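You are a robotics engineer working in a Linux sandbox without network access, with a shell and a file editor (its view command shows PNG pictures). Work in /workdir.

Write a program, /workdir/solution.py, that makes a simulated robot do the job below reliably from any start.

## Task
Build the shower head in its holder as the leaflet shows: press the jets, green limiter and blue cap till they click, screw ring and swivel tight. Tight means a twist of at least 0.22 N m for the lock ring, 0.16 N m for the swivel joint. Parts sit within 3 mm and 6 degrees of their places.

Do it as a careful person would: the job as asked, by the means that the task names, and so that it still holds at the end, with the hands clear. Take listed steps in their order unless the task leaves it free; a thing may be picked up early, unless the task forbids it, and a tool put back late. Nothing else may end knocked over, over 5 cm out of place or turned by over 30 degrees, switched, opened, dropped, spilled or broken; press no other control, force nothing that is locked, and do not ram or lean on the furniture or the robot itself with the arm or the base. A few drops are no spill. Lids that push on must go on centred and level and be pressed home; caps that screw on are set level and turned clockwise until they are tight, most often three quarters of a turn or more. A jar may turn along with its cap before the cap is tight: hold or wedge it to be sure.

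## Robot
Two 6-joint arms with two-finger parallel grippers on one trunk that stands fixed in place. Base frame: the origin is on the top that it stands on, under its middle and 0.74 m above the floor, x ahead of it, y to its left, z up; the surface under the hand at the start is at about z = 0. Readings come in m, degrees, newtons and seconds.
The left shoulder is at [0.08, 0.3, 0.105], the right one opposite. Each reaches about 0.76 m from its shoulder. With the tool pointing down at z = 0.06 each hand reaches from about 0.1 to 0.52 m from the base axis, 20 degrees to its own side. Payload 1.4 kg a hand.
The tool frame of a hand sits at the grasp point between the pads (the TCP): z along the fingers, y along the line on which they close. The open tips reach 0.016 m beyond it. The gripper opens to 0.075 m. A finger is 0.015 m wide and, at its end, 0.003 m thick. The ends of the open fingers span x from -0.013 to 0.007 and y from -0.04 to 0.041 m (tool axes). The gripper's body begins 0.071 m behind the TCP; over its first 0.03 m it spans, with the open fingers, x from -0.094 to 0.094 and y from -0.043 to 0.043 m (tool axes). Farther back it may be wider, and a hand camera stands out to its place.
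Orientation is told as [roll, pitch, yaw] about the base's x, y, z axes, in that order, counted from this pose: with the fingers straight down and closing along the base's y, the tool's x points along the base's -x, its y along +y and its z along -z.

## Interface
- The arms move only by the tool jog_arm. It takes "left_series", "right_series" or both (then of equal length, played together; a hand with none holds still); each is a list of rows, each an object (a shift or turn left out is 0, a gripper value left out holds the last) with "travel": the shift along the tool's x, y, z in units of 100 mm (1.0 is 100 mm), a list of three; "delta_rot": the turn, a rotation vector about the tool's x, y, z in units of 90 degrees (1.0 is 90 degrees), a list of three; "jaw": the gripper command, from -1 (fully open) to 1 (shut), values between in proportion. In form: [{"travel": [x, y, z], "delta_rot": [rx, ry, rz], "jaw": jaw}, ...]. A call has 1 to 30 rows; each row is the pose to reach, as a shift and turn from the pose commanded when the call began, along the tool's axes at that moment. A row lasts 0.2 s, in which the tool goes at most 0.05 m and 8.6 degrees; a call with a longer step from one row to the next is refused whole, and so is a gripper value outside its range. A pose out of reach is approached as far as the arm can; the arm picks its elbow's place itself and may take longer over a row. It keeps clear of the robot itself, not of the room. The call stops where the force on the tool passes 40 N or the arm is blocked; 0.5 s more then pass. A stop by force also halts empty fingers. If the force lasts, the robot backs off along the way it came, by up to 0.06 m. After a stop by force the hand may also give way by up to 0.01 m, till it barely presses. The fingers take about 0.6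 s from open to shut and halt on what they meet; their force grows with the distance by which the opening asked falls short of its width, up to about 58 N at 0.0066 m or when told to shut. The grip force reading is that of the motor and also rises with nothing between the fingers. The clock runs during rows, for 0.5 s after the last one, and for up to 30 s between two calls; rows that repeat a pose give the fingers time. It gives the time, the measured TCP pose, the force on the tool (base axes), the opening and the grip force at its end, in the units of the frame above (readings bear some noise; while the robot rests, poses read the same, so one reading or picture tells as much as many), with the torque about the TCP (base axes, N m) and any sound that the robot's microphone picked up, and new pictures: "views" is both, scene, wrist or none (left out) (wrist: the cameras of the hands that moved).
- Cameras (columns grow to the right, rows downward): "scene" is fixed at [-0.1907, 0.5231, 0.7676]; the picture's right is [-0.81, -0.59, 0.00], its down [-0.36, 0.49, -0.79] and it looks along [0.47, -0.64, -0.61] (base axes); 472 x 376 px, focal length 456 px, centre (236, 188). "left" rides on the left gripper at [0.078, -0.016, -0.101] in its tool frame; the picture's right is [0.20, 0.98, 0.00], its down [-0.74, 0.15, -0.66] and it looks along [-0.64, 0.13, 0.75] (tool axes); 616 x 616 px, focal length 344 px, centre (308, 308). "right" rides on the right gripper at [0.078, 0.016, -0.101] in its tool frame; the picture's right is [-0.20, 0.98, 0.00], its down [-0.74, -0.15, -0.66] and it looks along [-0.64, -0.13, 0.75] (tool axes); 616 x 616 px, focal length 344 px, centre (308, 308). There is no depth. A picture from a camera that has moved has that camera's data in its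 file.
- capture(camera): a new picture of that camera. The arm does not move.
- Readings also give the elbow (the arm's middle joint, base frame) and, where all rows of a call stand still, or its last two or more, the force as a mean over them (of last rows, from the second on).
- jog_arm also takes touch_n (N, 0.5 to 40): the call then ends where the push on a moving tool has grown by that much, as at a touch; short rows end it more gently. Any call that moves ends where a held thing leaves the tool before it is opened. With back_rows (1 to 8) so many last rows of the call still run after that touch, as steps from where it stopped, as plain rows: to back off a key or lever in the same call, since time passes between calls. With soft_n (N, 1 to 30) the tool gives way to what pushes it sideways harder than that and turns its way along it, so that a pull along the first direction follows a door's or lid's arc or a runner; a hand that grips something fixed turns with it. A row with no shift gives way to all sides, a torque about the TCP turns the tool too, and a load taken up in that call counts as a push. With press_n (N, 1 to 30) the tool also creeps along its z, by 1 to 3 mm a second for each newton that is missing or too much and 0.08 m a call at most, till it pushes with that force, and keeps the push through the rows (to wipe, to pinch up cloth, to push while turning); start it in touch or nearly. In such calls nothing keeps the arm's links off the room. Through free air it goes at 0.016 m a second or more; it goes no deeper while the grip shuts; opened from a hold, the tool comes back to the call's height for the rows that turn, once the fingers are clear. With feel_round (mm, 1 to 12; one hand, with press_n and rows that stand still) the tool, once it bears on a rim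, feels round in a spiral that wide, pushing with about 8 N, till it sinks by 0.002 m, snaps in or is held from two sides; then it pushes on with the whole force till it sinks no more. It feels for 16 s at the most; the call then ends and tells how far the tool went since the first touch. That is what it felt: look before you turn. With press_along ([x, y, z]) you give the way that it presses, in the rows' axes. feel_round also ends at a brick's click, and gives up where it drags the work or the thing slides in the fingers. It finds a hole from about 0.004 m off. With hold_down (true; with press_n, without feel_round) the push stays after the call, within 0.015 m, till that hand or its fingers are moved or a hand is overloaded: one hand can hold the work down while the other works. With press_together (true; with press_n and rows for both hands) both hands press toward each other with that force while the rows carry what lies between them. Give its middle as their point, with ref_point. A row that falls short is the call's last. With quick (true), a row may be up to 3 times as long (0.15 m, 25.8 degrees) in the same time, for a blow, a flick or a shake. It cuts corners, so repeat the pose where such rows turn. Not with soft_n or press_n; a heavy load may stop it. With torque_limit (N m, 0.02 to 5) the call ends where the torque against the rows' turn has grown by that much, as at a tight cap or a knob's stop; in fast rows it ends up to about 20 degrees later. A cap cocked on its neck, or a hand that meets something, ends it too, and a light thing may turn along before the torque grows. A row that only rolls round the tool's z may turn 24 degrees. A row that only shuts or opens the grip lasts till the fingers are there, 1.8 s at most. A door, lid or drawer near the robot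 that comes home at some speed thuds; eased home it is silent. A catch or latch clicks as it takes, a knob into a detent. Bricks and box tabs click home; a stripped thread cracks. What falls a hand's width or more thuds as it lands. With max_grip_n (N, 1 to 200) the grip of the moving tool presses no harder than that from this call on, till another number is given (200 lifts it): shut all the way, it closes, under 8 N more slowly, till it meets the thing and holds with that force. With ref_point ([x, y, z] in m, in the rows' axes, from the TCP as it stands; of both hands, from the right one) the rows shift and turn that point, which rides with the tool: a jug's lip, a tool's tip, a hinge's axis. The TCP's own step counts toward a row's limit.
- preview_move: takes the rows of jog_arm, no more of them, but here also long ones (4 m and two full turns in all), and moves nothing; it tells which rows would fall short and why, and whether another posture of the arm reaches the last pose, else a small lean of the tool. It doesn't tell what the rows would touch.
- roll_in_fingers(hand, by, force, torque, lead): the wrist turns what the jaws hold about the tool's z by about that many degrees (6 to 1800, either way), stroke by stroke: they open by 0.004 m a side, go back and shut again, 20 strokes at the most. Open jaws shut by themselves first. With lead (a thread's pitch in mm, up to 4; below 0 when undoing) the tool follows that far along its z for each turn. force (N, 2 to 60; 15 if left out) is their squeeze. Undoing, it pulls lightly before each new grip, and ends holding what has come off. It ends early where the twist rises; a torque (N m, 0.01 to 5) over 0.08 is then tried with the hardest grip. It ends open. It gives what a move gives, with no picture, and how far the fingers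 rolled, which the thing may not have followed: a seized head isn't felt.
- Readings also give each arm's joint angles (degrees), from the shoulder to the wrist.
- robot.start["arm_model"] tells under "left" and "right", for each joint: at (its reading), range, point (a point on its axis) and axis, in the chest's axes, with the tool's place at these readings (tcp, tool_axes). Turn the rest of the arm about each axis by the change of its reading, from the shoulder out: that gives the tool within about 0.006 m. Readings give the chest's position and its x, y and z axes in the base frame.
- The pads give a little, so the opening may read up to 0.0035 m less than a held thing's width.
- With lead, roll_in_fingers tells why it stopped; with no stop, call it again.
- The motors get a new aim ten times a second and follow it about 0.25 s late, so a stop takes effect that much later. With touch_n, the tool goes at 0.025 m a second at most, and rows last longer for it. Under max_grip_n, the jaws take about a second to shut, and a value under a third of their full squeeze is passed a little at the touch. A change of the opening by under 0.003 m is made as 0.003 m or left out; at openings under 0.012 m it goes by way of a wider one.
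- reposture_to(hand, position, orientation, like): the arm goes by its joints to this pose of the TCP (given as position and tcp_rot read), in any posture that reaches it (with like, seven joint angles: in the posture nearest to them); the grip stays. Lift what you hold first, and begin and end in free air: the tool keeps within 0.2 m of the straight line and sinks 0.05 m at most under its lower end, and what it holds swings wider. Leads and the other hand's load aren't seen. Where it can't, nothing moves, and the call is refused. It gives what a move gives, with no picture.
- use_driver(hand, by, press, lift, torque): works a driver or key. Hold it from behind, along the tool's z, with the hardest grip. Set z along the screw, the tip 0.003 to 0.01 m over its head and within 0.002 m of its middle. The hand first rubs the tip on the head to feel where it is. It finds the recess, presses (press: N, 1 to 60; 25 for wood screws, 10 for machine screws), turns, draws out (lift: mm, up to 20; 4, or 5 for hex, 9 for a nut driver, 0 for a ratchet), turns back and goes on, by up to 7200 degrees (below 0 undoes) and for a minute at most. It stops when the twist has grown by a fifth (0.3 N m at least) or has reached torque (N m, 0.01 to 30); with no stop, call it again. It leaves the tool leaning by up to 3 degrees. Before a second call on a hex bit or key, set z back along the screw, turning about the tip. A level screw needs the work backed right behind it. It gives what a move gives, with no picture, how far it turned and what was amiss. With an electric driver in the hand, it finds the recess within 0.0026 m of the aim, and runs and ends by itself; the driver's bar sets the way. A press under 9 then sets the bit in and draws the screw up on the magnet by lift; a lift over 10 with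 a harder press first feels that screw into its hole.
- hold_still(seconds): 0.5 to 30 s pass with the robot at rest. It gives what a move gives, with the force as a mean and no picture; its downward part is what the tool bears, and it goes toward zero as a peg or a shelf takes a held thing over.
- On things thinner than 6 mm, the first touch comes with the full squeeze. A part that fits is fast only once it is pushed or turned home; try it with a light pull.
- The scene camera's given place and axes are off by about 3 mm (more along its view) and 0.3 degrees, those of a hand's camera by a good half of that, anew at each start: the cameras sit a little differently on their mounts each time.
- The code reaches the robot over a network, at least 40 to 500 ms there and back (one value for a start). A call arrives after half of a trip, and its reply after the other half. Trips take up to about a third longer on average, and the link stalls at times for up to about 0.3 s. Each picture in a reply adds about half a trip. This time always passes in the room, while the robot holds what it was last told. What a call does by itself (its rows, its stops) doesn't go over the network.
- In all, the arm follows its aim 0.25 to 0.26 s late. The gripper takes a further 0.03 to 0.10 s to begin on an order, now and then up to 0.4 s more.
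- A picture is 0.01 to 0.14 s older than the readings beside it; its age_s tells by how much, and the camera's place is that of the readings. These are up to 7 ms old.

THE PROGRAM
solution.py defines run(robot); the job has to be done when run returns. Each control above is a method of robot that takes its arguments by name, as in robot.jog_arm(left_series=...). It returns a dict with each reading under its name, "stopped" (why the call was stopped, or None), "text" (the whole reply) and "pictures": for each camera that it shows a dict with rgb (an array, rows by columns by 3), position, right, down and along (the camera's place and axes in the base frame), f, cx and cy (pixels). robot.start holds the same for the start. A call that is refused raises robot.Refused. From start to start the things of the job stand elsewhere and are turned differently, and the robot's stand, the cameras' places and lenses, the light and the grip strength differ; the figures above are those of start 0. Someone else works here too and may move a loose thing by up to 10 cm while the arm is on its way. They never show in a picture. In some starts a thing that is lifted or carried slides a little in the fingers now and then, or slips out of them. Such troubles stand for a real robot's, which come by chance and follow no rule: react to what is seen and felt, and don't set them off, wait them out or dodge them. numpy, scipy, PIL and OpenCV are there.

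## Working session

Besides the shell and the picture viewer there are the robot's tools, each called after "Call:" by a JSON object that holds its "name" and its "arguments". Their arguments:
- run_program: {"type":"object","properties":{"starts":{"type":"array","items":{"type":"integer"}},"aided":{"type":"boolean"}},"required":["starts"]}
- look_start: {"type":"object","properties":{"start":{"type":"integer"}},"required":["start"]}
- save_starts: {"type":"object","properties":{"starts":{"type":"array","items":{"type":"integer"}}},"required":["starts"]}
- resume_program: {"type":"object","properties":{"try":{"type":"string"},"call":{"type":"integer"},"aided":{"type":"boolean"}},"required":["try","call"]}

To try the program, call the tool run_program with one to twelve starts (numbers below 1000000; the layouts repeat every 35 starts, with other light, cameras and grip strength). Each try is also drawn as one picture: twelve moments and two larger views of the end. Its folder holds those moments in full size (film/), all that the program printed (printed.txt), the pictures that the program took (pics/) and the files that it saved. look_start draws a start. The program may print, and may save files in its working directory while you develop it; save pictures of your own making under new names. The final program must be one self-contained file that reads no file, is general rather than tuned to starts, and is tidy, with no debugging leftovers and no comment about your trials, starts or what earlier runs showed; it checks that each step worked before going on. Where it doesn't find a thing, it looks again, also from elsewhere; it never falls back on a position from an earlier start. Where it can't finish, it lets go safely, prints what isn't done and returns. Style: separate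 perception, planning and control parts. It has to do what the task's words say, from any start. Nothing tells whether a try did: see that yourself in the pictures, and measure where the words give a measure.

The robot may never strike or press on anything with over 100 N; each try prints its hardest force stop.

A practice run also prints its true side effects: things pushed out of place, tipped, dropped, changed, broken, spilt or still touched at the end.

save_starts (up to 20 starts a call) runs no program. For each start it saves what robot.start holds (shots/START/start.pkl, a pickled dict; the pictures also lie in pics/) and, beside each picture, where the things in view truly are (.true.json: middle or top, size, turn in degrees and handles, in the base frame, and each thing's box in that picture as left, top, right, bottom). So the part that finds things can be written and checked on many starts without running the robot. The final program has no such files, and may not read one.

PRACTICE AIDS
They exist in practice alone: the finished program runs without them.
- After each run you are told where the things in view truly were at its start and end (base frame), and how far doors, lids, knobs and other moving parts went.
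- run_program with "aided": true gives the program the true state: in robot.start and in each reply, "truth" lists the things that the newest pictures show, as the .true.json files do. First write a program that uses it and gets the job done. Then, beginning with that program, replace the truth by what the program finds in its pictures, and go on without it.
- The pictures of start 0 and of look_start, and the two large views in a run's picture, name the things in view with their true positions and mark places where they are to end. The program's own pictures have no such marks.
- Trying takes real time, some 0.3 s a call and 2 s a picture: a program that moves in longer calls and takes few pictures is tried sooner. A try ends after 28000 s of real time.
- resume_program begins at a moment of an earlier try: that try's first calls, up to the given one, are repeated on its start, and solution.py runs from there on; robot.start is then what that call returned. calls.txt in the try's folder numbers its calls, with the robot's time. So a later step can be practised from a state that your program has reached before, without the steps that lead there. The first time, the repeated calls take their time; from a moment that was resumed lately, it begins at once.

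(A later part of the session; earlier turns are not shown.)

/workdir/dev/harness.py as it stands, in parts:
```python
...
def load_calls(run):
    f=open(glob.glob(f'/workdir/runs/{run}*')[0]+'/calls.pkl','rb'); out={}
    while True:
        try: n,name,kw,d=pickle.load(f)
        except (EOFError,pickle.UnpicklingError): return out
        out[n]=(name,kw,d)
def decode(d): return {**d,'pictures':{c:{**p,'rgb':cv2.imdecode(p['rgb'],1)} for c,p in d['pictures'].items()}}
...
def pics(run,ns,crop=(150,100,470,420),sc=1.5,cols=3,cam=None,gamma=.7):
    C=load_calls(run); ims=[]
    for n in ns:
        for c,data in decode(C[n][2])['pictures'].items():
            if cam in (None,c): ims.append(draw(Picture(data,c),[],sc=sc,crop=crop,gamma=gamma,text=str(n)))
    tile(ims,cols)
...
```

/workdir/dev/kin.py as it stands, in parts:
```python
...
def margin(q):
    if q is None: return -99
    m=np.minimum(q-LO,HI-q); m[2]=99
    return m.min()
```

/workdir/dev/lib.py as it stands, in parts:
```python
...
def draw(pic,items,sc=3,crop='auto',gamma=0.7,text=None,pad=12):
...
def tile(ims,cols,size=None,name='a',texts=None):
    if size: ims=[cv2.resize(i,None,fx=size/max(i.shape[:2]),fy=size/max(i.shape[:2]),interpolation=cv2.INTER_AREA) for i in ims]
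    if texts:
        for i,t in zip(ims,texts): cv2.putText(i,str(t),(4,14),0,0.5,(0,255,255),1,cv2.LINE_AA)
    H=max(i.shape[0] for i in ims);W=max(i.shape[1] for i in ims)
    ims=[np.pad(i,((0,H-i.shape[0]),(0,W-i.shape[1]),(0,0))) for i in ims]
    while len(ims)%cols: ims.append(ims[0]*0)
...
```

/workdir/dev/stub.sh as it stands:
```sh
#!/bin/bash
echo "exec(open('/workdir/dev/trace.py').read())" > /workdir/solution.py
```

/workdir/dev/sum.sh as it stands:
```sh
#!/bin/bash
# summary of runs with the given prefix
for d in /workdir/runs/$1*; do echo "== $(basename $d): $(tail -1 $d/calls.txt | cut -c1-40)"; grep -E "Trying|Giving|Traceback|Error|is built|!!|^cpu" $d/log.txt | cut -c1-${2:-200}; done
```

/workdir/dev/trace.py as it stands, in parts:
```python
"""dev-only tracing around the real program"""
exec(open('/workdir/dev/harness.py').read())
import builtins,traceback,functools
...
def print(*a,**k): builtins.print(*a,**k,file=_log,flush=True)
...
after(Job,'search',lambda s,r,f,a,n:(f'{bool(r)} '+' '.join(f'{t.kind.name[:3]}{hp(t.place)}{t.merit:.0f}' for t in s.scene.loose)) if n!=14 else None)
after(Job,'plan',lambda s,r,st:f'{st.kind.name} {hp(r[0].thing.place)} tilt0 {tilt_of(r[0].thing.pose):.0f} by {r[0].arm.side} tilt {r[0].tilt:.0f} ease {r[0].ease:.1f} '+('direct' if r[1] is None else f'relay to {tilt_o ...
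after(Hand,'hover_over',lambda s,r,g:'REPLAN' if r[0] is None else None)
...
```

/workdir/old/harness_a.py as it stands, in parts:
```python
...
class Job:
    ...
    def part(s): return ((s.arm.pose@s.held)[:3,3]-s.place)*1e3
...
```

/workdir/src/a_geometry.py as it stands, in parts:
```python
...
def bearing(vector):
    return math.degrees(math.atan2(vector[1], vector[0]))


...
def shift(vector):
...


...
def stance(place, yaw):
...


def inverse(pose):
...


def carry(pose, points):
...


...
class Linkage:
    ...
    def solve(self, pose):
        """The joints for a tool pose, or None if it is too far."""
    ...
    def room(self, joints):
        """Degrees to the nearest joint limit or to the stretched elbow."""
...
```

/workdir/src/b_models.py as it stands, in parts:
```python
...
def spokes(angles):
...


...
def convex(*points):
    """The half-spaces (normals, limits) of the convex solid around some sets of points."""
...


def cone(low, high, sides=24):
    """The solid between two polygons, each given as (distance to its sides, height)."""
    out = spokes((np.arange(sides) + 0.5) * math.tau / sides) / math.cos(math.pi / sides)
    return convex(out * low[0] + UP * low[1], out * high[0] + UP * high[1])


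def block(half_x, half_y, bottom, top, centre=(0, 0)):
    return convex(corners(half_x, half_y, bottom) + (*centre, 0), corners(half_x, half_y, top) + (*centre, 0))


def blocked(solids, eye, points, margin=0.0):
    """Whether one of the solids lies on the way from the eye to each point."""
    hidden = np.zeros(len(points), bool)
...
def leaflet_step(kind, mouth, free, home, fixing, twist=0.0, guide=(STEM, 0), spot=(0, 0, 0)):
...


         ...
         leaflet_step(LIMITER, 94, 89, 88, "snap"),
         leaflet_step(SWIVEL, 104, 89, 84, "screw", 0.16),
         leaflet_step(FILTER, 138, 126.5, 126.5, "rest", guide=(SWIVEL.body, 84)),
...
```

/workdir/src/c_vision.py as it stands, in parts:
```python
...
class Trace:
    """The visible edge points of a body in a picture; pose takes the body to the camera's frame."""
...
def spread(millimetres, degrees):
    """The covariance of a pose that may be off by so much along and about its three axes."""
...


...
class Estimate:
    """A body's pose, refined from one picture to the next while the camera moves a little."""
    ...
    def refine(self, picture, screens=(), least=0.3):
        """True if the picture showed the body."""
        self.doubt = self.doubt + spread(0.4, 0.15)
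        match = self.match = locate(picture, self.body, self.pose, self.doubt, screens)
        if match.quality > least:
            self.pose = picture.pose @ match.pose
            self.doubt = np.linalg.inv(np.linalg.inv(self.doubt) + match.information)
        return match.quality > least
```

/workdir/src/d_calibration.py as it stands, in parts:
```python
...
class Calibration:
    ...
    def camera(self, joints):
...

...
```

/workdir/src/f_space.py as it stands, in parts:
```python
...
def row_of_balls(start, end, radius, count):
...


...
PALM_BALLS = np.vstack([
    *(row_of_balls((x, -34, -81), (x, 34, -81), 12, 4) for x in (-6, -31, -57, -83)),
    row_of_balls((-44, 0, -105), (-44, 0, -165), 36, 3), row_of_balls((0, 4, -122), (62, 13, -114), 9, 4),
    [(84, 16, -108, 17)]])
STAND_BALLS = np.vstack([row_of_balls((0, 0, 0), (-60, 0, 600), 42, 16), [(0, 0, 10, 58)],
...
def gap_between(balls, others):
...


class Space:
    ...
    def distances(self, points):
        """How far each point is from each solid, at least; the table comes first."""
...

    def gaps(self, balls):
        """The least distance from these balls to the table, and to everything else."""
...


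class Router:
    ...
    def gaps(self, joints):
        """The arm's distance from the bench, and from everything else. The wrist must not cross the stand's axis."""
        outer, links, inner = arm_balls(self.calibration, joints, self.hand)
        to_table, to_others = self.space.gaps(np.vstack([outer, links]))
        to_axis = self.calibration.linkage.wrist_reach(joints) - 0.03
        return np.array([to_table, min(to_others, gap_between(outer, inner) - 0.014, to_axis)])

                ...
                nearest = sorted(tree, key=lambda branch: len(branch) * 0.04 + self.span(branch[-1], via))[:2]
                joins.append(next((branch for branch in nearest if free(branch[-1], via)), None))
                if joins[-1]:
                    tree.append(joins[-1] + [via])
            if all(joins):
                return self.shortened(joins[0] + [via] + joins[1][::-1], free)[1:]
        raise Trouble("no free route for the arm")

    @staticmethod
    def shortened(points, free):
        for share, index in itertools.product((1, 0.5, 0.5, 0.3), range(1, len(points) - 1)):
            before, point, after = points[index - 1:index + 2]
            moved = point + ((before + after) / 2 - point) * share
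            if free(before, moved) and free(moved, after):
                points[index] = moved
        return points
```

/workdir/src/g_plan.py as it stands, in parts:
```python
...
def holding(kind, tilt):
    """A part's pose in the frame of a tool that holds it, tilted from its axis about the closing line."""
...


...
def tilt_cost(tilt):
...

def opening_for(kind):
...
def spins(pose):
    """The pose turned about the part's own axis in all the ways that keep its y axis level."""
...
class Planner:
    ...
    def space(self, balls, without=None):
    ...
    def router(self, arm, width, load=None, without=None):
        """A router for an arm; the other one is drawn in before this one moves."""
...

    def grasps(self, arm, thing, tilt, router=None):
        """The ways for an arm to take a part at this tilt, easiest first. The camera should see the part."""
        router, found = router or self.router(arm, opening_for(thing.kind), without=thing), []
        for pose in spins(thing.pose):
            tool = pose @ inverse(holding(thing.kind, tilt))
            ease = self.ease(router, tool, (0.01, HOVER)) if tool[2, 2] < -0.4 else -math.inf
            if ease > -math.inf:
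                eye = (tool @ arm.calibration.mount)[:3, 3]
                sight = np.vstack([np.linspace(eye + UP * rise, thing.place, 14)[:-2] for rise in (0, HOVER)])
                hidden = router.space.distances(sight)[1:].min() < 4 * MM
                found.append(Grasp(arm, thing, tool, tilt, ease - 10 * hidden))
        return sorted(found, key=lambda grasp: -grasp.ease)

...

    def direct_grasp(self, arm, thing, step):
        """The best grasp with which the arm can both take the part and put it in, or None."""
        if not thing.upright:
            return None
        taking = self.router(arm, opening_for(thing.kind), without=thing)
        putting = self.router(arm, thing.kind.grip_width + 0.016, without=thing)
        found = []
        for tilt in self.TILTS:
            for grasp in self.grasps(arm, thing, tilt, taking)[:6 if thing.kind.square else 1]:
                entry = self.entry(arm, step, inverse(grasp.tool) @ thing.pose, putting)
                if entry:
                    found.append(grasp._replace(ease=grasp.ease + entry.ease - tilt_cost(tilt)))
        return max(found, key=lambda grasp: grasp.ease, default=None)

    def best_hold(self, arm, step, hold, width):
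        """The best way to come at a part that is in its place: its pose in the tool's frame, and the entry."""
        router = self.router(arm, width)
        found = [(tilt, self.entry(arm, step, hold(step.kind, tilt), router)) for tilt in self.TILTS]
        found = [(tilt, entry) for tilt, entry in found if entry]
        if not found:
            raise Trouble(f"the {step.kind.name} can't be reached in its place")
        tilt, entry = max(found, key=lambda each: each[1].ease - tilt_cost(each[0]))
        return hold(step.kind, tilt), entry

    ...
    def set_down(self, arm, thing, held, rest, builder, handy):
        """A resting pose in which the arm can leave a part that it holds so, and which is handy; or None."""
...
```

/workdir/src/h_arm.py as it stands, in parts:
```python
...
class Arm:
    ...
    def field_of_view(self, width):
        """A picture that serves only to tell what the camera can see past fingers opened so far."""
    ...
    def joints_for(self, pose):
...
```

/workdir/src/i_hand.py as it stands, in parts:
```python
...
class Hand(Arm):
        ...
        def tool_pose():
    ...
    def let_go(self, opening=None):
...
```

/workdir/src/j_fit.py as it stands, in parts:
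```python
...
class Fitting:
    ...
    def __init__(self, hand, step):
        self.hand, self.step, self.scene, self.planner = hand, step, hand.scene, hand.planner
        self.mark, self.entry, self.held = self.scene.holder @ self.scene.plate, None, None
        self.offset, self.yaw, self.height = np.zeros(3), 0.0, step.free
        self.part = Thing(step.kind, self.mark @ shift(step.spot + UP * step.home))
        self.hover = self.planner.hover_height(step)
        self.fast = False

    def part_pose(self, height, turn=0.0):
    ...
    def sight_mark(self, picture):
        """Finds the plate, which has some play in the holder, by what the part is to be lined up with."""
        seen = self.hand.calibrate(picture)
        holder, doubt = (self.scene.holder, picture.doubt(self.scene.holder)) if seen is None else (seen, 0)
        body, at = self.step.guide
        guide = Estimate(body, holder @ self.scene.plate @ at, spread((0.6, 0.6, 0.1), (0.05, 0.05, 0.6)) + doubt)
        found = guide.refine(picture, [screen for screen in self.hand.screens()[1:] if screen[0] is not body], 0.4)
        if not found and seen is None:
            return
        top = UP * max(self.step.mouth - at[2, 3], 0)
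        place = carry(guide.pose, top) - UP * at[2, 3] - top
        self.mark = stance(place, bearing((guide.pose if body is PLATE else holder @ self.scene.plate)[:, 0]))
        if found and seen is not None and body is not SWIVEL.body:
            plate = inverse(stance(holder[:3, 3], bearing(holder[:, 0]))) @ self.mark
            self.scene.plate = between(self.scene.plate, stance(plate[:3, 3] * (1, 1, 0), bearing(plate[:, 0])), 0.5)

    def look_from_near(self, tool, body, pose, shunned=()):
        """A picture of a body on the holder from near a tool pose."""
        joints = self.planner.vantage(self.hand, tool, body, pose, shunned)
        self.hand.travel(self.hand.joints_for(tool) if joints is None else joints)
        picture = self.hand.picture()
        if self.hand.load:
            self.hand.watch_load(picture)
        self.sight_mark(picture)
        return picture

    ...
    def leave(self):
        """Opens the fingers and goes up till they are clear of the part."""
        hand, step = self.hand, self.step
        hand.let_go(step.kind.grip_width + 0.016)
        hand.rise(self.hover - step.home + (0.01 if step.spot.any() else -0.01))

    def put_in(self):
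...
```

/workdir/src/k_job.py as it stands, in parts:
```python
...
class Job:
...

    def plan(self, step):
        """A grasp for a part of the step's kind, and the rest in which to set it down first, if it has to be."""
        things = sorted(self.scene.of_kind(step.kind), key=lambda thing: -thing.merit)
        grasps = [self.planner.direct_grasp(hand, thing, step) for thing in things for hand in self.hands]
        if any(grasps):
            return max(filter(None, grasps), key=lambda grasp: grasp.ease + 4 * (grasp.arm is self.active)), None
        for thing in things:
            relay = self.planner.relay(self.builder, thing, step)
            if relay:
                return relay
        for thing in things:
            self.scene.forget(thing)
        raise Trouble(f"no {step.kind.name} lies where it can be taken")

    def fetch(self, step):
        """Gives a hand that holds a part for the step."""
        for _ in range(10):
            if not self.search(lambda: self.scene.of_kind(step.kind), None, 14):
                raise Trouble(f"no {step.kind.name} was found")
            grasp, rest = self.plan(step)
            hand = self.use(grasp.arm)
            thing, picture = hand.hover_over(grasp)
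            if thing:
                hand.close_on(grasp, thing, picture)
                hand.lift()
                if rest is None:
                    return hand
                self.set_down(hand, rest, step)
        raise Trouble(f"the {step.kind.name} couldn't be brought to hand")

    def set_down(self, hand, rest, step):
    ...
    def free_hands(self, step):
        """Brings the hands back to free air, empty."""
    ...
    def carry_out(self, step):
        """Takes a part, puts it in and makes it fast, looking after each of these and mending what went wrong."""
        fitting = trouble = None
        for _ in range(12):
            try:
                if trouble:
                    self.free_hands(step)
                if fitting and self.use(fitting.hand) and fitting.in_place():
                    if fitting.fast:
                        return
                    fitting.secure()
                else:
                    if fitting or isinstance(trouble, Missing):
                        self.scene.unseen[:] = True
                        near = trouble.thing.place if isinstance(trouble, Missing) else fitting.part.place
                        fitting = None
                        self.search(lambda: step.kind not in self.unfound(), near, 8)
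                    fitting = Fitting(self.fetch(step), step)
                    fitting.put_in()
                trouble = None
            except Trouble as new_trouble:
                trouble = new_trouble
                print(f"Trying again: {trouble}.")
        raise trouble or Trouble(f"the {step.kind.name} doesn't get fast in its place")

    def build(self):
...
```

```bash
cd /workdir; dev/sum.sh 031; grep -v "  load" runs/031_start0/log.txt | cut -c1-170
```

```text
== 031_start0: 474 1010.7 s jog_arm
Trying again: the cap isn't where it was seen.
The shower head is built.
cpu 58
== 031_start2: 583 1249.1 s jog_arm
Trying again: the jet isn't where it was seen.
Trying again: the jet isn't where it was seen.
Trying again: the jet doesn't go in.
The shower head is built.
cpu 70
#7 settle holder (311 -251) 0.3 leaflet (278 56 0)
#13 get_bearings right views 5 off (-0.0 0.1 0.2 -0.4 -1.2 -3.1) loose 10 [3s]
#14 search True she(23 -199 24)42 swi(-140 -244 16)27 lim(-74 -179 8)19 loc(152 -210 6)33 fil(-34 157 10)20 jet(-171 35 10)36 jet(-129 93 10)26 jet(-151 171 9)20 jet(96 4
#14 plan jet (-151 171 9) tilt0 0 by right tilt 10 ease 52.4 direct [4s]
#22 close_on (4.0 0.0 28.1) ax(-9.3 -0.0) q0.89/82 w 0.0202
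#24 sight_mark holder q0.89/272 guide q0.87/199 mark (0.0 -0.0 -0.2) plate (-0.0 -0.0) 0.0
#25 line_up yaw 9 stroke 0 ease 26.5
#27 enter (0.5 0.5 -6.3)
#31 push True F [0.6, -0.3, 14.8] (0.3 -0.0 -1.4)
#35 sight_mark holder q0.80/248 guide q0.87/174 mark (0.3 -0.2 -0.5) plate (0.0 0.1) 0.1
#35 in_place jet True fast True h 0.4 q0.87/44 T(33 26 23)/0
#35 plan jet (-129 96 10) tilt0 0 by right tilt 0 ease 51.2 direct [3s]
#43 close_on (-0.8 0.0 28.6) ax(0.2 -0.0) q0.87/74 w 0.0204
#45 sight_mark holder q0.86/240 guide q0.84/183 mark (-0.2 0.2 0.0) plate (-0.0 0.0) 0.2
#46 line_up yaw 89 stroke 0 ease 24.9
#48 enter (0.1 1.1 -6.1)
#53 push True F [0.2, 0.1, 18.5] (-1.1 2.1 -1.1)
#57 sight_mark holder q0.81/257 guide q0.86/180 mark (-0.4 0.0 -0.2) plate (-0.0 0.0) 0.1
#57 in_place jet True fast True h 0.7 q0.75/59 T(-36 27 23)/0
#57 plan jet (96 432 10) tilt0 0 by right tilt 38 ease 36.5 direct
#58 hover_over REPLAN
#58 plan jet (87 427 11) tilt0 0 by right tilt 30 ease 37.5 direct
#63 close_on (9.5 0.0 27.7) ax(-28.2 -0.0) q0.29/87 w 0.0204
#65 sight_mark holder q0.71/277 guide q0.77/185 mark (-0.5 1.4 -0.1) plate (0.0 0.1) 0.1
#66 line_up yaw 29 stroke 0 ease 24.2
#68 enter (0.9 -1.3 -5.4)
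#72 push True F [1.3, 0.7, 12.2] (-1.8 -0.4 -2.2)
#76 sight_mark holder q0.78/300 guide q0.83/229 mark (-0.2 -0.4 -0.3) plate (-0.0 0.0) 0.1
#76 in_place jet True fast True h 0.1 q0.84/54 T(-35 -41 23)/0
#76 plan jet (-171 35 10) tilt0 0 by right tilt -20 ease 37.0 direct
#83 close_on (-6.9 0.0 27.9) ax(19.6 -0.0) q0.93/67 w 0.0203
#85 sight_mark holder q0.80/225 guide q0.89/136 mark (-0.2 0.3 0.5) plate (-0.0 0.1) -0.0
#86 line_up yaw -71 stroke 0 ease 23.9
#88 enter (0.2 -0.4 -5.0)
#93 push True F [-0.3, 0.3, 16.0] (1.9 -2.5 -3.9)
#97 sight_mark holder q0.81/235 guide q0.87/142 mark (0.4 -0.7 0.1) plate (0.1 0.0) 0.0
#97 in_place jet True fast True h -1.2 q0.85/45 T(34 -42 23)/0
#97 plan spreader (-103 264 9) tilt0 1 by right tilt 10 ease 50.4 direct
#103 close_on (2.5 -0.0 22.3) ax(-10.1 0.0) q0.68/184 w 0.03
#105 sight_mark holder q0.00/0 guide q0.00/0 mark (0.1 0.0 0.0) plate (0.1 0.0) 0.0
#106 line_up yaw 9 stroke 0 ease 25.9
#108 enter (0.5 0.3 -6.2)
#114 sight_mark holder q0.83/54 guide q0.83/54 mark (0.5 -0.2 0.1) plate (0.1 0.0) 0.0
#114 in_place spreader True fast True h -0.2 q0.82/153 T(-1 -8 41)/0
#114 plan shell (23 -199 24) tilt0 0 by right tilt 10 ease 51.1 direct
#125 close_on (8.8 -0.0 54.4) ax(-9.9 0.0) q0.62/253 w 0.0367
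#127 sight_mark holder q0.66/42 guide q0.66/42 mark (0.3 0.5 0.1) plate (0.1 0.0) 0.0
#128 line_up yaw 79 stroke 0 ease 26.7
#130 enter (0.3 -0.5 -6.7)
#136 sight_mark holder q0.70/48 guide q0.70/48 mark (0.2 0.3 0.1) plate (0.1 0.0) 0.0
#136 in_place shell True fast True h -0.4 q0.77/135 T(-1 -7 44)/0
#136 plan lock ring (154 -211 6) tilt0 0 by right tilt 10 ease 55.8 direct
#142 close_on (1.7 -0.0 21.7) ax(-9.5 0.0) q0.72/133 w 0.0348
#144 sight_mark holder q0.79/48 guide q0.79/48 mark (0.8 -0.1 0.0) plate (0.1 0.0) 0.0
#145 line_up yaw 59 stroke 120 ease 34.1
#147 enter (0.3 0.1 -6.7)
#150   turn 120 False (0.3 -0.9 3.5) w 0.0348 T (0.08)
#154 sight_mark holder q0.68/48 guide q0.68/48 mark (0.3 -0.1 0.2) plate (0.1 0.0) 0.0
#154 in_place lock ring True fast False h 4.0 q0.88/99 T(-1 -7 79)/0
#155 sight_mark holder q0.76/48 guide q0.76/48 mark (1.1 -0.7 0.1) plate (0.1 0.0) 0.0
#158 come_down tilt 0 stroke 120 q0.88/109 mark (1.2 -0.5 0.4)
#160   turn 119 False (-0.4 -0.2 2.0) w 0.0338 T (0.05)
#167   turn 120 False (-0.8 0.0 1.7) w 0.0324 T (0.11)
#174   turn 119 False (-0.1 -0.6 1.7) w 0.0346 T (0.05)
#181   turn 119 False (-0.5 0.0 1.1) w 0.0343 T (0.03)
#188   turn 120 False (-1.0 0.1 -0.1) w 0.0323 T (0.11)
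#195   turn 119 False (-0.3 -0.2 -0.6) w 0.0346 T (0.07)
#202   turn 119 False (-0.8 0.0 -2.3) w 0.0344 T (0.08)
#211   turn 122 False (-0.8 0.5 -0.9) w 0.0324 T (-0.02 0.12 0.16 0.22)
#222   turn 5 True (-0.2 0.7 -1.3) w 0.0342 T (-0.03 0.09 0.23 0.39 0.47)
#226 sight_mark holder q0.58/48 guide q0.58/48 mark (0.3 -0.2 0.1) plate (0.1 0.0) 0.0
#226 in_place lock ring True fast True h 1.2 q0.81/104 T(-1 -7 74)/0
#226 plan limiter (-74 -181 8) tilt0 0 by right tilt 10 ease 51.9 direct
#234 close_on (2.6 -0.0 26.1) ax(-9.7 0.0) q0.90/69 w 0.016
#236 sight_mark holder q0.69/47 guide q0.69/47 mark (-0.1 0.5 0.0) plate (0.1 0.0) 0.0
#237 line_up yaw -1 stroke 0 ease 25.6
#240 enter (-0.7 0.4 -1.1) (0.8 -0.4 -5.5)
#244 push True F [0.1, 0.5, 17.0] (1.2 -1.3 -1.3)
#248 sight_mark holder q0.00/0 guide q0.00/0 mark (-0.1 0.5 0.0) plate (0.1 0.0) 0.0
#248 in_place limiter True fast True h 0.7 q0.95/57 T(-1 -7 96)/0
#248 plan swivel (-139 -244 17) tilt0 92 by right tilt 75 ease 24.7 relay to 92
#255 close_on (44.7 0.0 22.1) ax(-55.4 -0.0) q0.45/225 w 0.0293
#261 put_down (-146 -328 17) now swi(-166 -343 17)34/92 T(-171 -351 16)/92
#261 plan swivel (-166 -343 17) tilt0 92 by right tilt 52 ease 18.5 relay to 0
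#268 close_on (37.3 -0.0 40.3) ax(-44.6 0.0) q0.53/220 w 0.029
#274 put_down (-170 -340 0) now swi(-163 -347 27)33/0 T(-168 -353 27)/0
#274 plan swivel (-163 -347 27) tilt0 0 by right tilt 10 ease 55.6 direct
#281 close_on (7.3 -0.0 56.2) ax(-9.5 0.0) q0.54/185 w 0.0289
#283 sight_mark holder q0.00/0 guide q0.00/0 mark (0.1 0.0 0.0) plate (0.1 0.0) 0.0
#284 line_up yaw 59 stroke 120 ease 30.3
#286 enter (-1.7 0.1 -8.5)
#291 lower (0.3 -1.7 1.4)
#292   turn 119 False (-1.0 -1.4 7.4) w 0.0289 T (0.09)
#296 sight_mark holder q0.00/0 guide q0.00/0 mark (0.1 0.0 0.0) plate (0.1 0.0) 0.0
#296 in_place swivel True fast False h 5.4 q0.73/178 T(-1 -8 116)/0
#297 sight_mark holder q0.00/0 guide q0.00/0 mark (0.1 0.0 0.0) plate (0.1 0.0) 0.0
#300 come_down tilt 20 stroke 80 q0.81/187 mark (-0.9 -0.4 -0.3)
#302   turn 79 False (-0.2 0.3 5.8) w 0.0282 T (0.09)
#311   turn 78 False (1.5 -1.1 4.3) w 0.0289 T (0.11)
#321   turn 78 False (0.4 -0.8 4.1) w 0.0292 T (0.06)
#329   turn 79 False (0.5 0.0 3.7) w 0.0288 T (-0.02)
#337   turn 79 False (-1.0 0.7 4.5) w 0.0278 T (0.05)
#345   turn 79 False (0.4 -0.1 2.7) w 0.0289 T (0.04)
#353   turn 78 False (0.5 -0.4 2.1) w 0.0292 T (0.04)
#361   turn 79 False (0.6 0.5 1.1) w 0.0289 T (0.05)
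#368   turn 79 False (0.2 -0.3 2.1) w 0.0286 T (0.02)
#376   turn 78 False (0.1 -0.4 2.0) w 0.0288 T (0.08)
#385   turn 78 False (-0.0 -0.4 -0.3) w 0.0292 T (0.06)
#399   turn 83 False (-0.5 1.1 0.1) w 0.0289 T (-0.06 0.12 0.18 0.23 0.23)
#412   turn 11 True (-0.5 -1.0 -0.5) w 0.0287 T (-0.20 0.17 0.20 0.25 0.24 0.31 0.42)
#416 sight_mark holder q0.00/0 guide q0.00/0 mark (-0.9 -0.4 -0.3) plate (0.1 0.0) 0.0
#416 in_place swivel True fast True h 0.6 q0.76/187 T(-1 -7 111)/0
#416 plan filter (-33 161 11) tilt0 0 by right tilt 10 ease 47.6 direct
#430 close_on (2.1 0.0 30.3) ax(-9.4 -0.0) q0.87/85 w 0.0139
#432 sight_mark holder q0.00/0 guide q0.73/166 mark (0.1 0.0 0.2) plate (0.1 0.0) 0.0
#433 line_up yaw -1 stroke 0 ease 22.1
#435 enter (-0.3 1.7 -5.0)
#437 lower (0.3 1.0 -1.7)
#441 sight_mark holder q0.00/0 guide q0.81/152 mark (-0.4 0.7 0.1) plate (0.1 0.0) 0.0
#441 in_place filter True fast True h -0.6 q0.96/48 T(-1 -7 137)/0
#441 plan cap (68 249 8) tilt0 0 by right tilt 20 ease 44.4 direct
Trying again: the cap isn't where it was seen.
#451 search True cap(67 249 8)29
#451 plan cap (67 249 8) tilt0 0 by right tilt 20 ease 44.5 direct
#461 close_on (4.3 0.0 22.6) ax(-19.2 -0.0) q0.89/79 w 0.0348
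#463 sight_mark holder q0.00/0 guide q0.81/143 mark (-0.1 -0.2 0.2) plate (0.1 0.0) 0.0
#464 line_up yaw -1 stroke 0 ease 22.8
#467 enter (-0.9 0.6 -1.3) (0.8 -0.6 -4.6)
#469 push True F [-1.1, -0.5, 10.1] (0.3 0.7 -1.4)
#473 sight_mark holder q0.00/0 guide q0.76/76 mark (-0.4 0.4 -0.0) plate (0.1 0.0) 0.0
#473 in_place cap True fast True h -0.8 q0.98/83 T(-1 -7 142)/0
The shower head is built.
cpu 58
```

```bash
cd /workdir; export OMP_NUM_THREADS=1; cat >> dev/harness.py <<'EOF'
class Stop(BaseException): pass
class Replay:
    class Refused(Exception): pass
    def __init__(s,run,last): s.C=load_calls(run); s.n=0; s.last=last; s.start=decode(s.C[0][2])
    def __getattr__(s,name):
        if name.startswith('__'): raise AttributeError(name)
        def call(**kw):
            s.n+=1
            if s.n>s.last: raise Stop()
            assert s.C[s.n][0]==name,(s.n,name,s.C[s.n][0]); return decode(s.C[s.n][2])
        return call
def replay(run,last):
    """runs the program on the recorded replies till it asks for call last+1; gives the job and the stack's locals"""
    job=Job(Replay(run,last))
    try: job.build()
    except Stop as e:
        tb=e.__traceback__; frames={}
        while tb: frames[tb.tb_frame.f_code.co_name]=tb.tb_frame.f_locals; tb=tb.tb_next
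        return job,frames
EOF
grep -B2 -A1 -E "Trying" runs/031_start2/log.txt | cut -c1-330; cat > tmp/t.py <<'EOF'
exec(open('/workdir/dev/harness.py').read())
R=[]; _r=Estimate.refine
def r(s,p,scr=(),least=.3):
    g=s.pose; d=s.doubt; o=_r(s,p,scr,least); R.append((p,s.body,inverse(p.pose)@g,s.match,d,job_n())); return o
Estimate.refine=r
RP=[]; _i=Replay.__init__
def i(s,*a): _i(s,*a); RP.append(s)
Replay.__init__=i; job_n=lambda:RP[-1].n
job,F=replay('031_start0',450)
ims=[]
for k,(p,b,g,m,d,n) in enumerate(R):
    if m.quality<.5 and m.count>15 and b in(JET.body,CAP.body):
        print(n,m.quality,np.sqrt(d.diagonal()[:3])*1e3, (m.pose-g)[:3,3]*1e3)
        ims+=[draw(R[k-1][0],[(b,R[k-1][3].pose)],sc=4,text='before'),draw(p,[(b,g)],sc=4,text=f'{n} guess',pad=25),draw(p,[(b,m.pose)],sc=4,text='fit',pad=25)]
tile(ims,3,size=330)
job,F=replay('031_start0',103); f=F['line_up']['self']; h=f.hand; print(F['look_from_near']['joints'],h.joints_for(f.tool_pose(f.hover)))
P=h.field_of_view(h.width); tool=f.tool_pose(f.hover); router=f.planner.router(h,h.width,h.load)
for a in (0,.03,.055,.08):
  for out in spokes(np.arange(4)*math.tau/4):
    mv=shift(a*out)@tool; j=h.calibration.solve(mv); back=inverse(h.calibration.camera(j))
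    print(a,out,h.linkage.room(j).round(),router.gaps(j)*1e3,Trace(P,STEM,back@f.mark,[]).count,Trace(P,STEM,back@f.mark,[(SPREADER.body,back@mv@h.load.pose)]).count)
EOF
python3 tmp/t.py
```

```text
#34 in_place jet True fast True h 0.5 q0.81/62 T(36 38 23)/0
#34 plan jet (8 274 10) tilt0 0 by right tilt 10 ease 48.1 direct [4s]
Trying again: the jet isn't where it was seen.
#38 search True lim(88 -340 8)10 swi(-166 -266 15)12 she(-46 -215 24)54 loc(-90 -109 5)31 jet(-166 -31 10)40 fil(-132 34 11)16 cap(-76 191 9)78 jet(102 374 10)24 spr(47 173 7)95 jet(74 275 10)14
--
#57 in_place jet True fast True h 0.5 q0.80/41 T(-33 37 23)/0
#57 plan jet (102 374 10) tilt0 0 by right tilt 38 ease 36.8 direct
Trying again: the jet isn't where it was seen.
#61 search True lim(88 -340 8)10 swi(-166 -266 15)12 she(-46 -215 24)54 loc(-90 -109 5)31 jet(-166 -31 10)40 fil(-132 34 11)16 cap(-76 191 9)78 spr(47 173 7)95 jet(100 370 9)14
--
#101 line_up yaw 14 stroke 0 ease 17.5
#121 enter (1.1 -1.2 0.4) (-0.0 -0.3 0.7) (0.2 0.3 0.2) (0.4 -0.6 -0.1) (0.4 0.4 0.1) (0.1 0.8 0.2) (-1.4 0.8 0.1) (-0.5 -1.0 -0.2) (0.7 -0.4 0.1) (2.5 -0.5 -0.1) (1.8 0.0 0.8) (-1.0 1.8 -0.2) (-0.9 1.6 0.5) (-2.0 2.5 0.2) (-1.0 -0.5 0.3) (-0.7 1.1 -0.5) (-0.2 -2.6 0.0) (0.2 -1.8 -0.0) (0.7 -1.0 -0.3)
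Trying again: the jet doesn't go in.
#123   load (11.9 -0.0 25.1) ax(-34.3 -0.3) d(-0.1 -0.0 -0.0) 0.5deg q0.97/55 0.97 w 0.0203
Trying again: the cap isn't where it was seen.
62 0.2870533947423715 [0.25 0.31 0.24] [-0.27  0.15  0.13]
449 0.15810656553597846 [0.22 0.18 0.22] [ 0.18 -0.01 -0.04]Traceback (most recent call last):
  File "/workdir/tmp/t.py", line 16, in <module>
    job,F=replay('031_start0',103); f=F['line_up']['self']; h=f.hand; print(F['look_from_near']['joints'],h.joints_for(f.tool_pose(f.hover)))
                                      ~^^^^^^^^^^^
KeyError: 'line_up'
```

View /workdir/tmp/a.png

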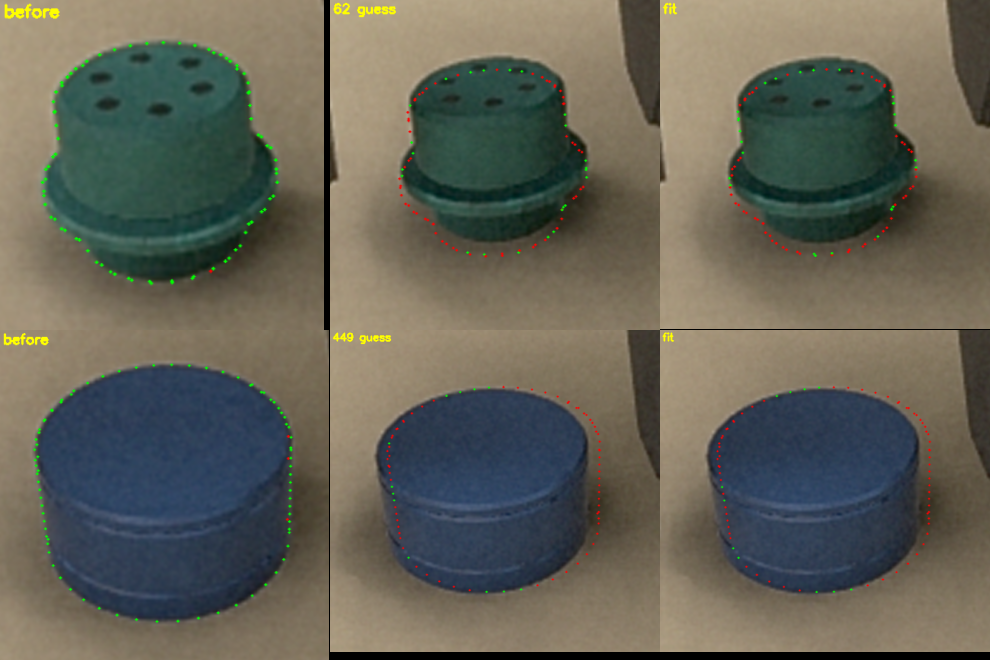

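```bash
cd /workdir; export OMP_NUM_THREADS=1; grep -A22 "^#83" runs/031_start2/log.txt | cut -c1-200 | head -30; cat > tmp/t.py <<'EOF'
exec(open('/workdir/dev/harness.py').read())
job,F=replay('031_start0',104); f=F['line_up']['self']; h=f.hand; print(F['look_from_near']['joints'],h.joints_for(f.tool_pose(f.hover)))
P=h.field_of_view(h.width); tool=f.tool_pose(f.hover); router=f.planner.router(h,h.width,h.load)
for a in (0,.055,.08):
  for out in spokes(np.arange(4)*math.tau/4):
    mv=shift(a*out)@tool; j=h.calibration.solve(mv); back=inverse(h.calibration.camera(j))
    print(a,out,h.linkage.room(j).round(),router.gaps(j)*1e3,Trace(P,STEM,back@f.mark,[]).count,Trace(P,STEM,back@f.mark,[(SPREADER.body,back@mv@h.load.pose)]).count)
pics('031_start2',[100,101],crop=(100,100,520,520),sc=1.3,cols=3,cam='right')
EOF
python3 tmp/t.py
```

```text
None [ 10.34  -3.8  104.58  69.43  89.59  -7.41]
0 [1. 0. 0.] 19.0 [115.    26.59] 50 0
0 [0. 1. 0.] 19.0 [115.    26.59] 50 0
0 [-1.  0.  0.] 19.0 [115.    26.59] 50 0
0 [-0. -1.  0.] 19.0 [115.    26.59] 50 0
0.055 [1. 0. 0.] 18.0 [115.    21.01] 48 0
0.055 [0. 1. 0.] 19.0 [115.  21.] 50 0
0.055 [-1.  0.  0.] 16.0 [115.  21.] 55 0
0.055 [-0. -1.  0.] 18.0 [115.  21.] 53 0
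0.08 [1. 0. 0.] 17.0 [115.    29.05] 20 0
0.08 [0. 1. 0.] 19.0 [115.    29.03] 52 0
0.08 [-1.  0.  0.] 15.0 [115.    12.71] 44 0
0.08 [-0. -1.  0.] 18.0 [115.    28.99] 54 0Traceback (most recent call last):
  File "/workdir/tmp/t.py", line 8, in <module>
    pics('031_start2',[100,101],crop=(100,100,520,520),sc=1.3,cols=3,cam='right')
    ~~~~^^^^^^^^^^^^^^^^^^^^^^^^^^^^^^^^^^^^^^^^^^^^^^^^^^^^^^^^^^^^^^^^^^^^^^^^^
  File "<string>", line 26, in pics
  File "<string>", line 23, in tile
ValueError: max() iterable argument is empty
```

View /workdir/tmp/a.png

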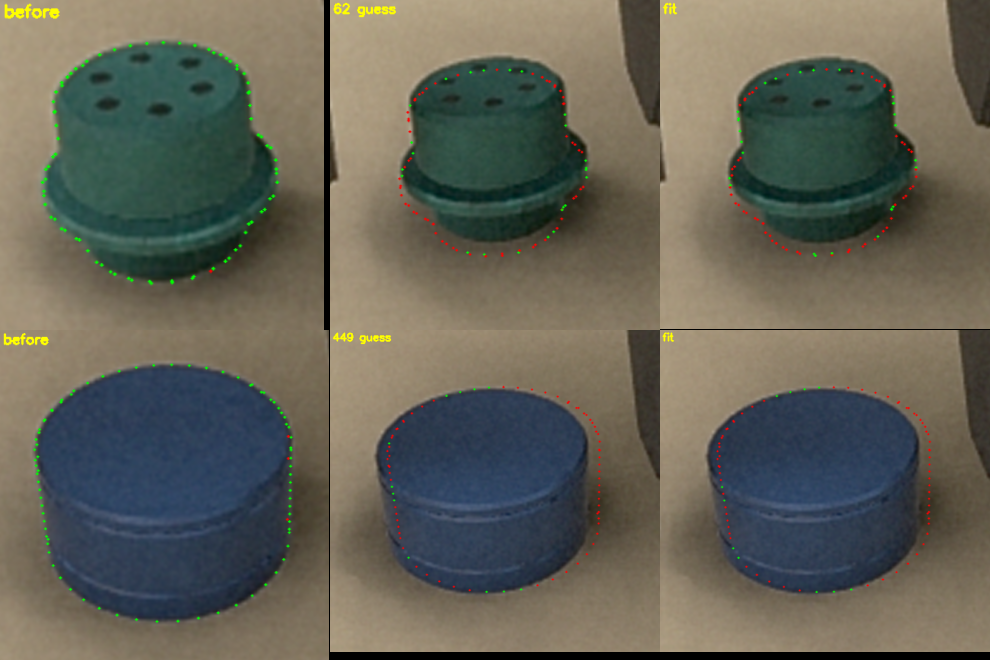

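```bash
cd /workdir; export OMP_NUM_THREADS=1; grep -B9 -A12 "doesn't go in" runs/031_start2/log.txt | cut -c1-150; cat > tmp/t.py <<'EOF'
exec(open('/workdir/dev/harness.py').read())
C=load_calls('031_start2')
for n in range(100,108): d=C[n][2]; print(n,{k:d.get(k) for k in('left_position','left_tcp_rot','left_contact_force')})
pics('031_start2',[100,101,123],crop=(100,100,520,520),sc=1.0,cols=3)
EOF
python3 tmp/t.py
```

```text
#82 plan jet (-166 -31 10) tilt0 0 by left tilt 38 ease 23.8 direct
#88 get_bearings left views 5 off (-0.0 0.5 -0.1 -2.2 -1.0 -1.8) loose 8 [6s]
#98 close_on (12.3 0.0 25.3) ax(-35.1 -0.0) q0.77/90 w 0.0203
#99   load (12.1 -0.2 24.8) ax(-34.7 -0.9) d(-0.1 -0.2 -0.5) 1.0deg q0.77/55 0.80 w 0.0203
#100   load (12.0 -0.0 25.1) ax(-34.7 -0.3) d(-0.1 0.2 0.3) 0.6deg q0.95/55 0.95 w 0.0203
#100 sight_mark holder q0.67/252 guide q0.72/193 mark (-0.0 0.1 -0.1) plate (-0.1 0.1) 0.1
#101   load (12.0 -0.0 25.1) ax(-34.7 -0.3) d(0.0 0.0 0.0) 0.0deg q0.00/0 0.00 w 0.0203
#101 line_up yaw 14 stroke 0 ease 17.5
#121 enter (1.1 -1.2 0.4) (-0.0 -0.3 0.7) (0.2 0.3 0.2) (0.4 -0.6 -0.1) (0.4 0.4 0.1) (0.1 0.8 0.2) (-1.4 0.8 0.1) (-0.5 -1.0 -0.2) (0.7 -0.4 0.1) (2.
Trying again: the jet doesn't go in.
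#123   load (11.9 -0.0 25.1) ax(-34.3 -0.3) d(-0.1 -0.0 -0.0) 0.5deg q0.97/55 0.97 w 0.0203
#127 put_down (-170 200 0) now jet(-169 196 10)50/0 T(-167 201 10)/0
#128 sight_mark holder q0.62/118 guide q0.64/61 mark (-0.1 0.1 -0.0) plate (-0.1 0.0) 0.2
#129 sight_mark holder q0.69/139 guide q0.71/79 mark (-0.6 -0.2 -0.1) plate (-0.2 0.0) 0.2
#130 sight_mark holder q0.69/195 guide q0.74/129 mark (0.5 0.6 -0.1) plate (-0.1 0.1) 0.2
#130 in_place jet False fast False h 1.0 q0.00/3 
#130 search True lim(88 -340 8)10 she(-46 -215 24)54 cap(-76 191 9)78 spr(47 173 7)95 fil(-132 32 10)29 swi(-167 -275 12)11 loc(-90 -108 5)30 jet(-169
#130 plan jet (-169 196 10) tilt0 0 by right tilt 0 ease 51.3 direct
#137 close_on (0.2 -0.0 28.3) ax(0.2 0.0) q0.82/73 w 0.0203
#138   load (0.4 0.0 28.3) ax(0.3 -0.0) d(0.2 0.0 -0.1) 0.0deg q0.96/42 0.96 w 0.0203
#139   load (0.9 0.0 27.6) ax(0.4 0.0) d(0.5 0.0 -0.7) 0.2deg q0.85/41 0.88 w 0.0203
#139 sight_mark holder q0.77/218 guide q0.80/132 mark (0.7 0.0 0.0) plate (0.2 0.2) 0.1
100 {'left_position': [0.3433, -0.1783, 0.0808], 'left_tcp_rot': [-2.1, -36.0, -46.7], 'left_contact_force': [-2.3, 4.7, -0.2]}
101 {'left_position': [0.3422, -0.2326, 0.0647], 'left_tcp_rot': [-1.3, -35.7, -47.8], 'left_contact_force': [1.5, -0.9, 0.0]}
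102 {'left_position': [0.3421, -0.233, 0.0536], 'left_tcp_rot': [-1.5, -35.9, -47.5], 'left_contact_force': [-2.2, 3.4, -0.9]}
103 {'left_position': [0.3436, -0.2358, 0.0513], 'left_tcp_rot': [-1.6, -37.3, -47.2], 'left_contact_force': [2.0, -2.8, 1.6]}
104 {'left_position': [0.3427, -0.2347, 0.0513], 'left_tcp_rot': [-1.8, -37.2, -47.2], 'left_contact_force': [-0.1, 0.6, 1.9]}
105 {'left_position': [0.343, -0.2343, 0.0513], 'left_tcp_rot': [-1.8, -36.8, -47.2], 'left_contact_force': [1.4, -3.3, 2.4]}
106 {'left_position': [0.3433, -0.2352, 0.051], 'left_tcp_rot': [-1.8, -36.7, -47.3], 'left_contact_force': [3.4, -5.0, 3.6]}
107 {'left_position': [0.3431, -0.2341, 0.0511], 'left_tcp_rot': [-1.7, -37.1, -47.5], 'left_contact_force': [2.0, -3.3, 1.7]}
```

View /workdir/tmp/a.png

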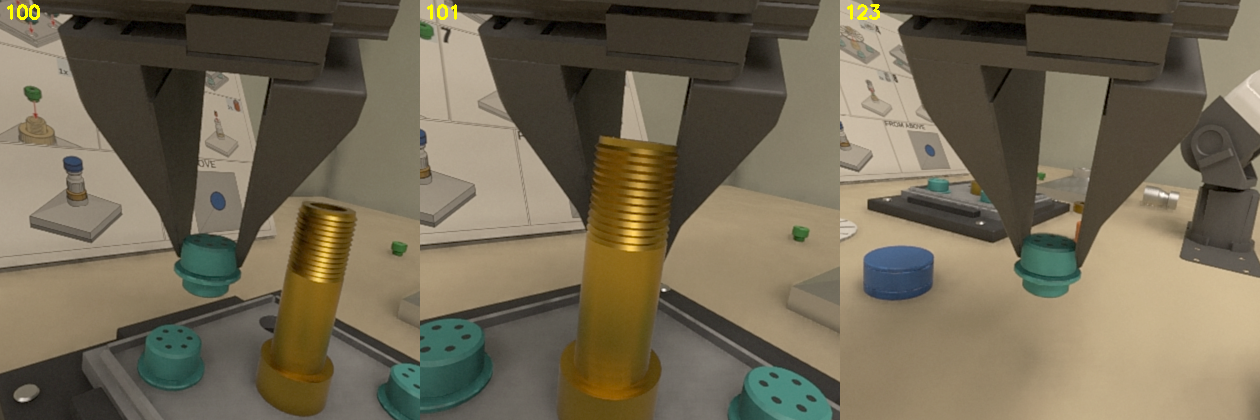

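```bash
cd /workdir; cat > dev/ed.py <<'EOF'
def _p(f): return f'/workdir/src/{f}.py' if '/' not in f else f
def sub(f,a,b,c=1):
    s=open(_p(f)).read(); assert s.count(a)>=1,(f,a); open(_p(f),'w').write(s.replace(a,b) if c==0 else s.replace(a,b,c))
def span(f,a,b,new):
    s=open(_p(f)).read(); i=s.index(a); j=s.index(b,i) if b else len(s); open(_p(f),'w').write(s[:i]+new+s[j:])
EOF
python3 - <<'EOF'
exec(open('/workdir/dev/ed.py').read())
span('b_models','def cone(','def block(','''def cone(low, high, sides=24):
    """The solid between two polygons, each given as (distance to its sides, height).
    A flat one gets upright sides too, which keep it from growing wide with a margin."""
    out = spokes((np.arange(sides) + 0.5) * math.tau / sides) / math.cos(math.pi / sides)
    solids = [convex(out * low[0] + UP * low[1], out * high[0] + UP * high[1])]
    if abs(high[0] - low[0]) > high[1] - low[1]:
        widest = max(low[0], high[0])
        solids.append(cone((widest, low[1]), (widest, high[1]), sides))
    return tuple(map(np.concatenate, zip(*solids)))


''')
sub('b_models','leaflet_step(SWIVEL, 104, 89, 84, "screw", 0.16)','leaflet_step(SWIVEL, 104, 89, 84, "screw", 0.16, guide=(LIMITER.body, 88))')
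sub('j_fit','body is not SWIVEL.body:','body in (PLATE, STEM):')
sub('c_vision','self.doubt + spread(0.4, 0.15)','self.doubt + spread(1, 0.25)')
sub('f_space','''    *(row_of_balls((x, -34, -81), (x, 34, -81), 12, 4) for x in (-6, -31, -57, -83)),
    row_of_balls((-44, 0, -105), (-44, 0, -165), 36, 3), row_of_balls((0, 4, -122), (62, 13, -114), 9, 4),
    [(84, 16, -108, 17)]])''','''    *(row_of_balls((x, -34, -81), (x, 34, -81), 14, 4) for x in (-6, -31, -57, -83)),
    row_of_balls((-44, 0, -105), (-44, 0, -165), 36, 3), row_of_balls((0, 4, -122), (62, 13, -114), 16, 4),
    [(84, 16, -108, 20)]])''')
sub('f_space','gap_between(outer, inner) - 0.014','gap_between(outer, inner) - 0.012')
span('g_plan','    def grasps(self','    def direct_grasp','''    @staticmethod
    def blindness(router, tool, point, rise):
        """What it costs if something stands between the camera and a point, at a tool pose or over it."""
        eye = (tool @ router.calibration.mount)[:3, 3]
        sight = np.vstack([np.linspace(eye + UP * up, point + UP * up / 4, 14)[:-3] for up in (0, rise)])
        return 10 * (router.space.distances(sight)[1:].min() < 4 * MM)

    def grasps(self, arm, thing, tilt, router=None):
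        """The ways for an arm to take a part at this tilt, easiest first."""
        router, found = router or self.router(arm, opening_for(thing.kind), without=thing), []
        for pose in spins(thing.pose):
            tool = pose @ inverse(holding(thing.kind, tilt))
            ease = self.ease(router, tool, (0.01, HOVER)) if tool[2, 2] < -0.4 else -math.inf
            if ease > -math.inf:
                found.append(Grasp(arm, thing, tool, tilt, ease - self.blindness(router, tool, thing.place, HOVER)))
        return sorted(found, key=lambda grasp: -grasp.ease)

    def hover_height(self, step):
        """How high a part's foot is held over its place before it goes in."""
        tops = [part.pose[2, 3] + part.kind.height for part in self.scene.built]
        return (step.mouth if step.spot.any() else max([94 * MM, *tops])) + 0.022

    def entry(self, arm, step, held, router=None, rise=None):
        """The easiest way to put a held part in from so high, or None."""
        router = router or self.router(arm, step.kind.grip_width + 0.016)
        spot, rise = carry(self.scene.holder, step.spot) + UP * step.home, rise or self.hover_height(step) - step.home
        yaws = bearing(self.scene.holder[:, 0]) + np.arange(0, 360, 90 if step.kind.square else 10)
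        tools = [stance(spot, yaw) @ inverse(held) for yaw in yaws]
        eases = np.array([self.ease(router, tool, (0.01, rise), 0.3 * MM) for tool in tools])
        if step.spot.any():
            eases -= [self.blindness(router, tool, spot + step.kind.middle, rise) for tool in tools]
        entries = []
        for count in range(3, 13) if step.fixing == "screw" else (0,):
            worst = np.min([np.roll(eases, back) for back in range(count + 1)], axis=0)
            entries.append(Entry(yaws[worst.argmax()], count * 10, worst.max() + count * 0.8))
        best = max(entries, key=lambda entry: entry.ease)
        return best if best.ease > -math.inf else None

''')
sub('g_plan','hold(step.kind, tilt), router)) for','hold(step.kind, tilt), router, 0.035)) for')
span('k_job','        grasps = [self.planner.direct_grasp','        for thing in things:\n            self.scene.forget','''        grasps = [self.planner.direct_grasp(hand, thing, step) for thing in things for hand in self.hands]
        best = max(filter(None, grasps), key=lambda grasp: grasp.ease + 4 * (grasp.arm is self.active), default=None)
        if best and (best.ease > 35 or not may_relay):
            return best, None
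        for thing in things:
            relay = self.planner.relay(self.builder, thing, step)
            if relay and not (best and relay[0].ease - tilt_cost(relay[0].tilt) + 18 < best.ease):
                return relay
        if best:
            return best, None
''')
sub('k_job','def plan(self, step):','def plan(self, step, may_relay):')
sub('k_job','''        for _ in range(10):
            if not self.search''','''        relays = 0
        for _ in range(12):
            if not self.search''')
sub('k_job','self.plan(step)','self.plan(step, relays == 0)')
sub('k_job','''                self.set_down(hand, rest, step)
        raise''','''                self.set_down(hand, rest, step)
                relays += 1
        raise''')
sub('k_job','''                if trouble:
                    self.free_hands(step)
''','''                if trouble:
                    fitting = None if fitting and fitting.hand.load and not fitting.left else fitting
                    self.free_hands(step)
''')
sub('j_fit','        self.fast = False\n','        self.left = self.fast = False\n')
sub('j_fit','''        hand.let_go(step.kind.grip_width + 0.016)
''','''        hand.let_go(step.kind.grip_width + 0.016)
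        self.left = True
''')
sub('/workdir/dev/trace.py','lambda s,r,st:f','lambda s,r,st,*a:f')
EOF
```

```text
(no output)
```

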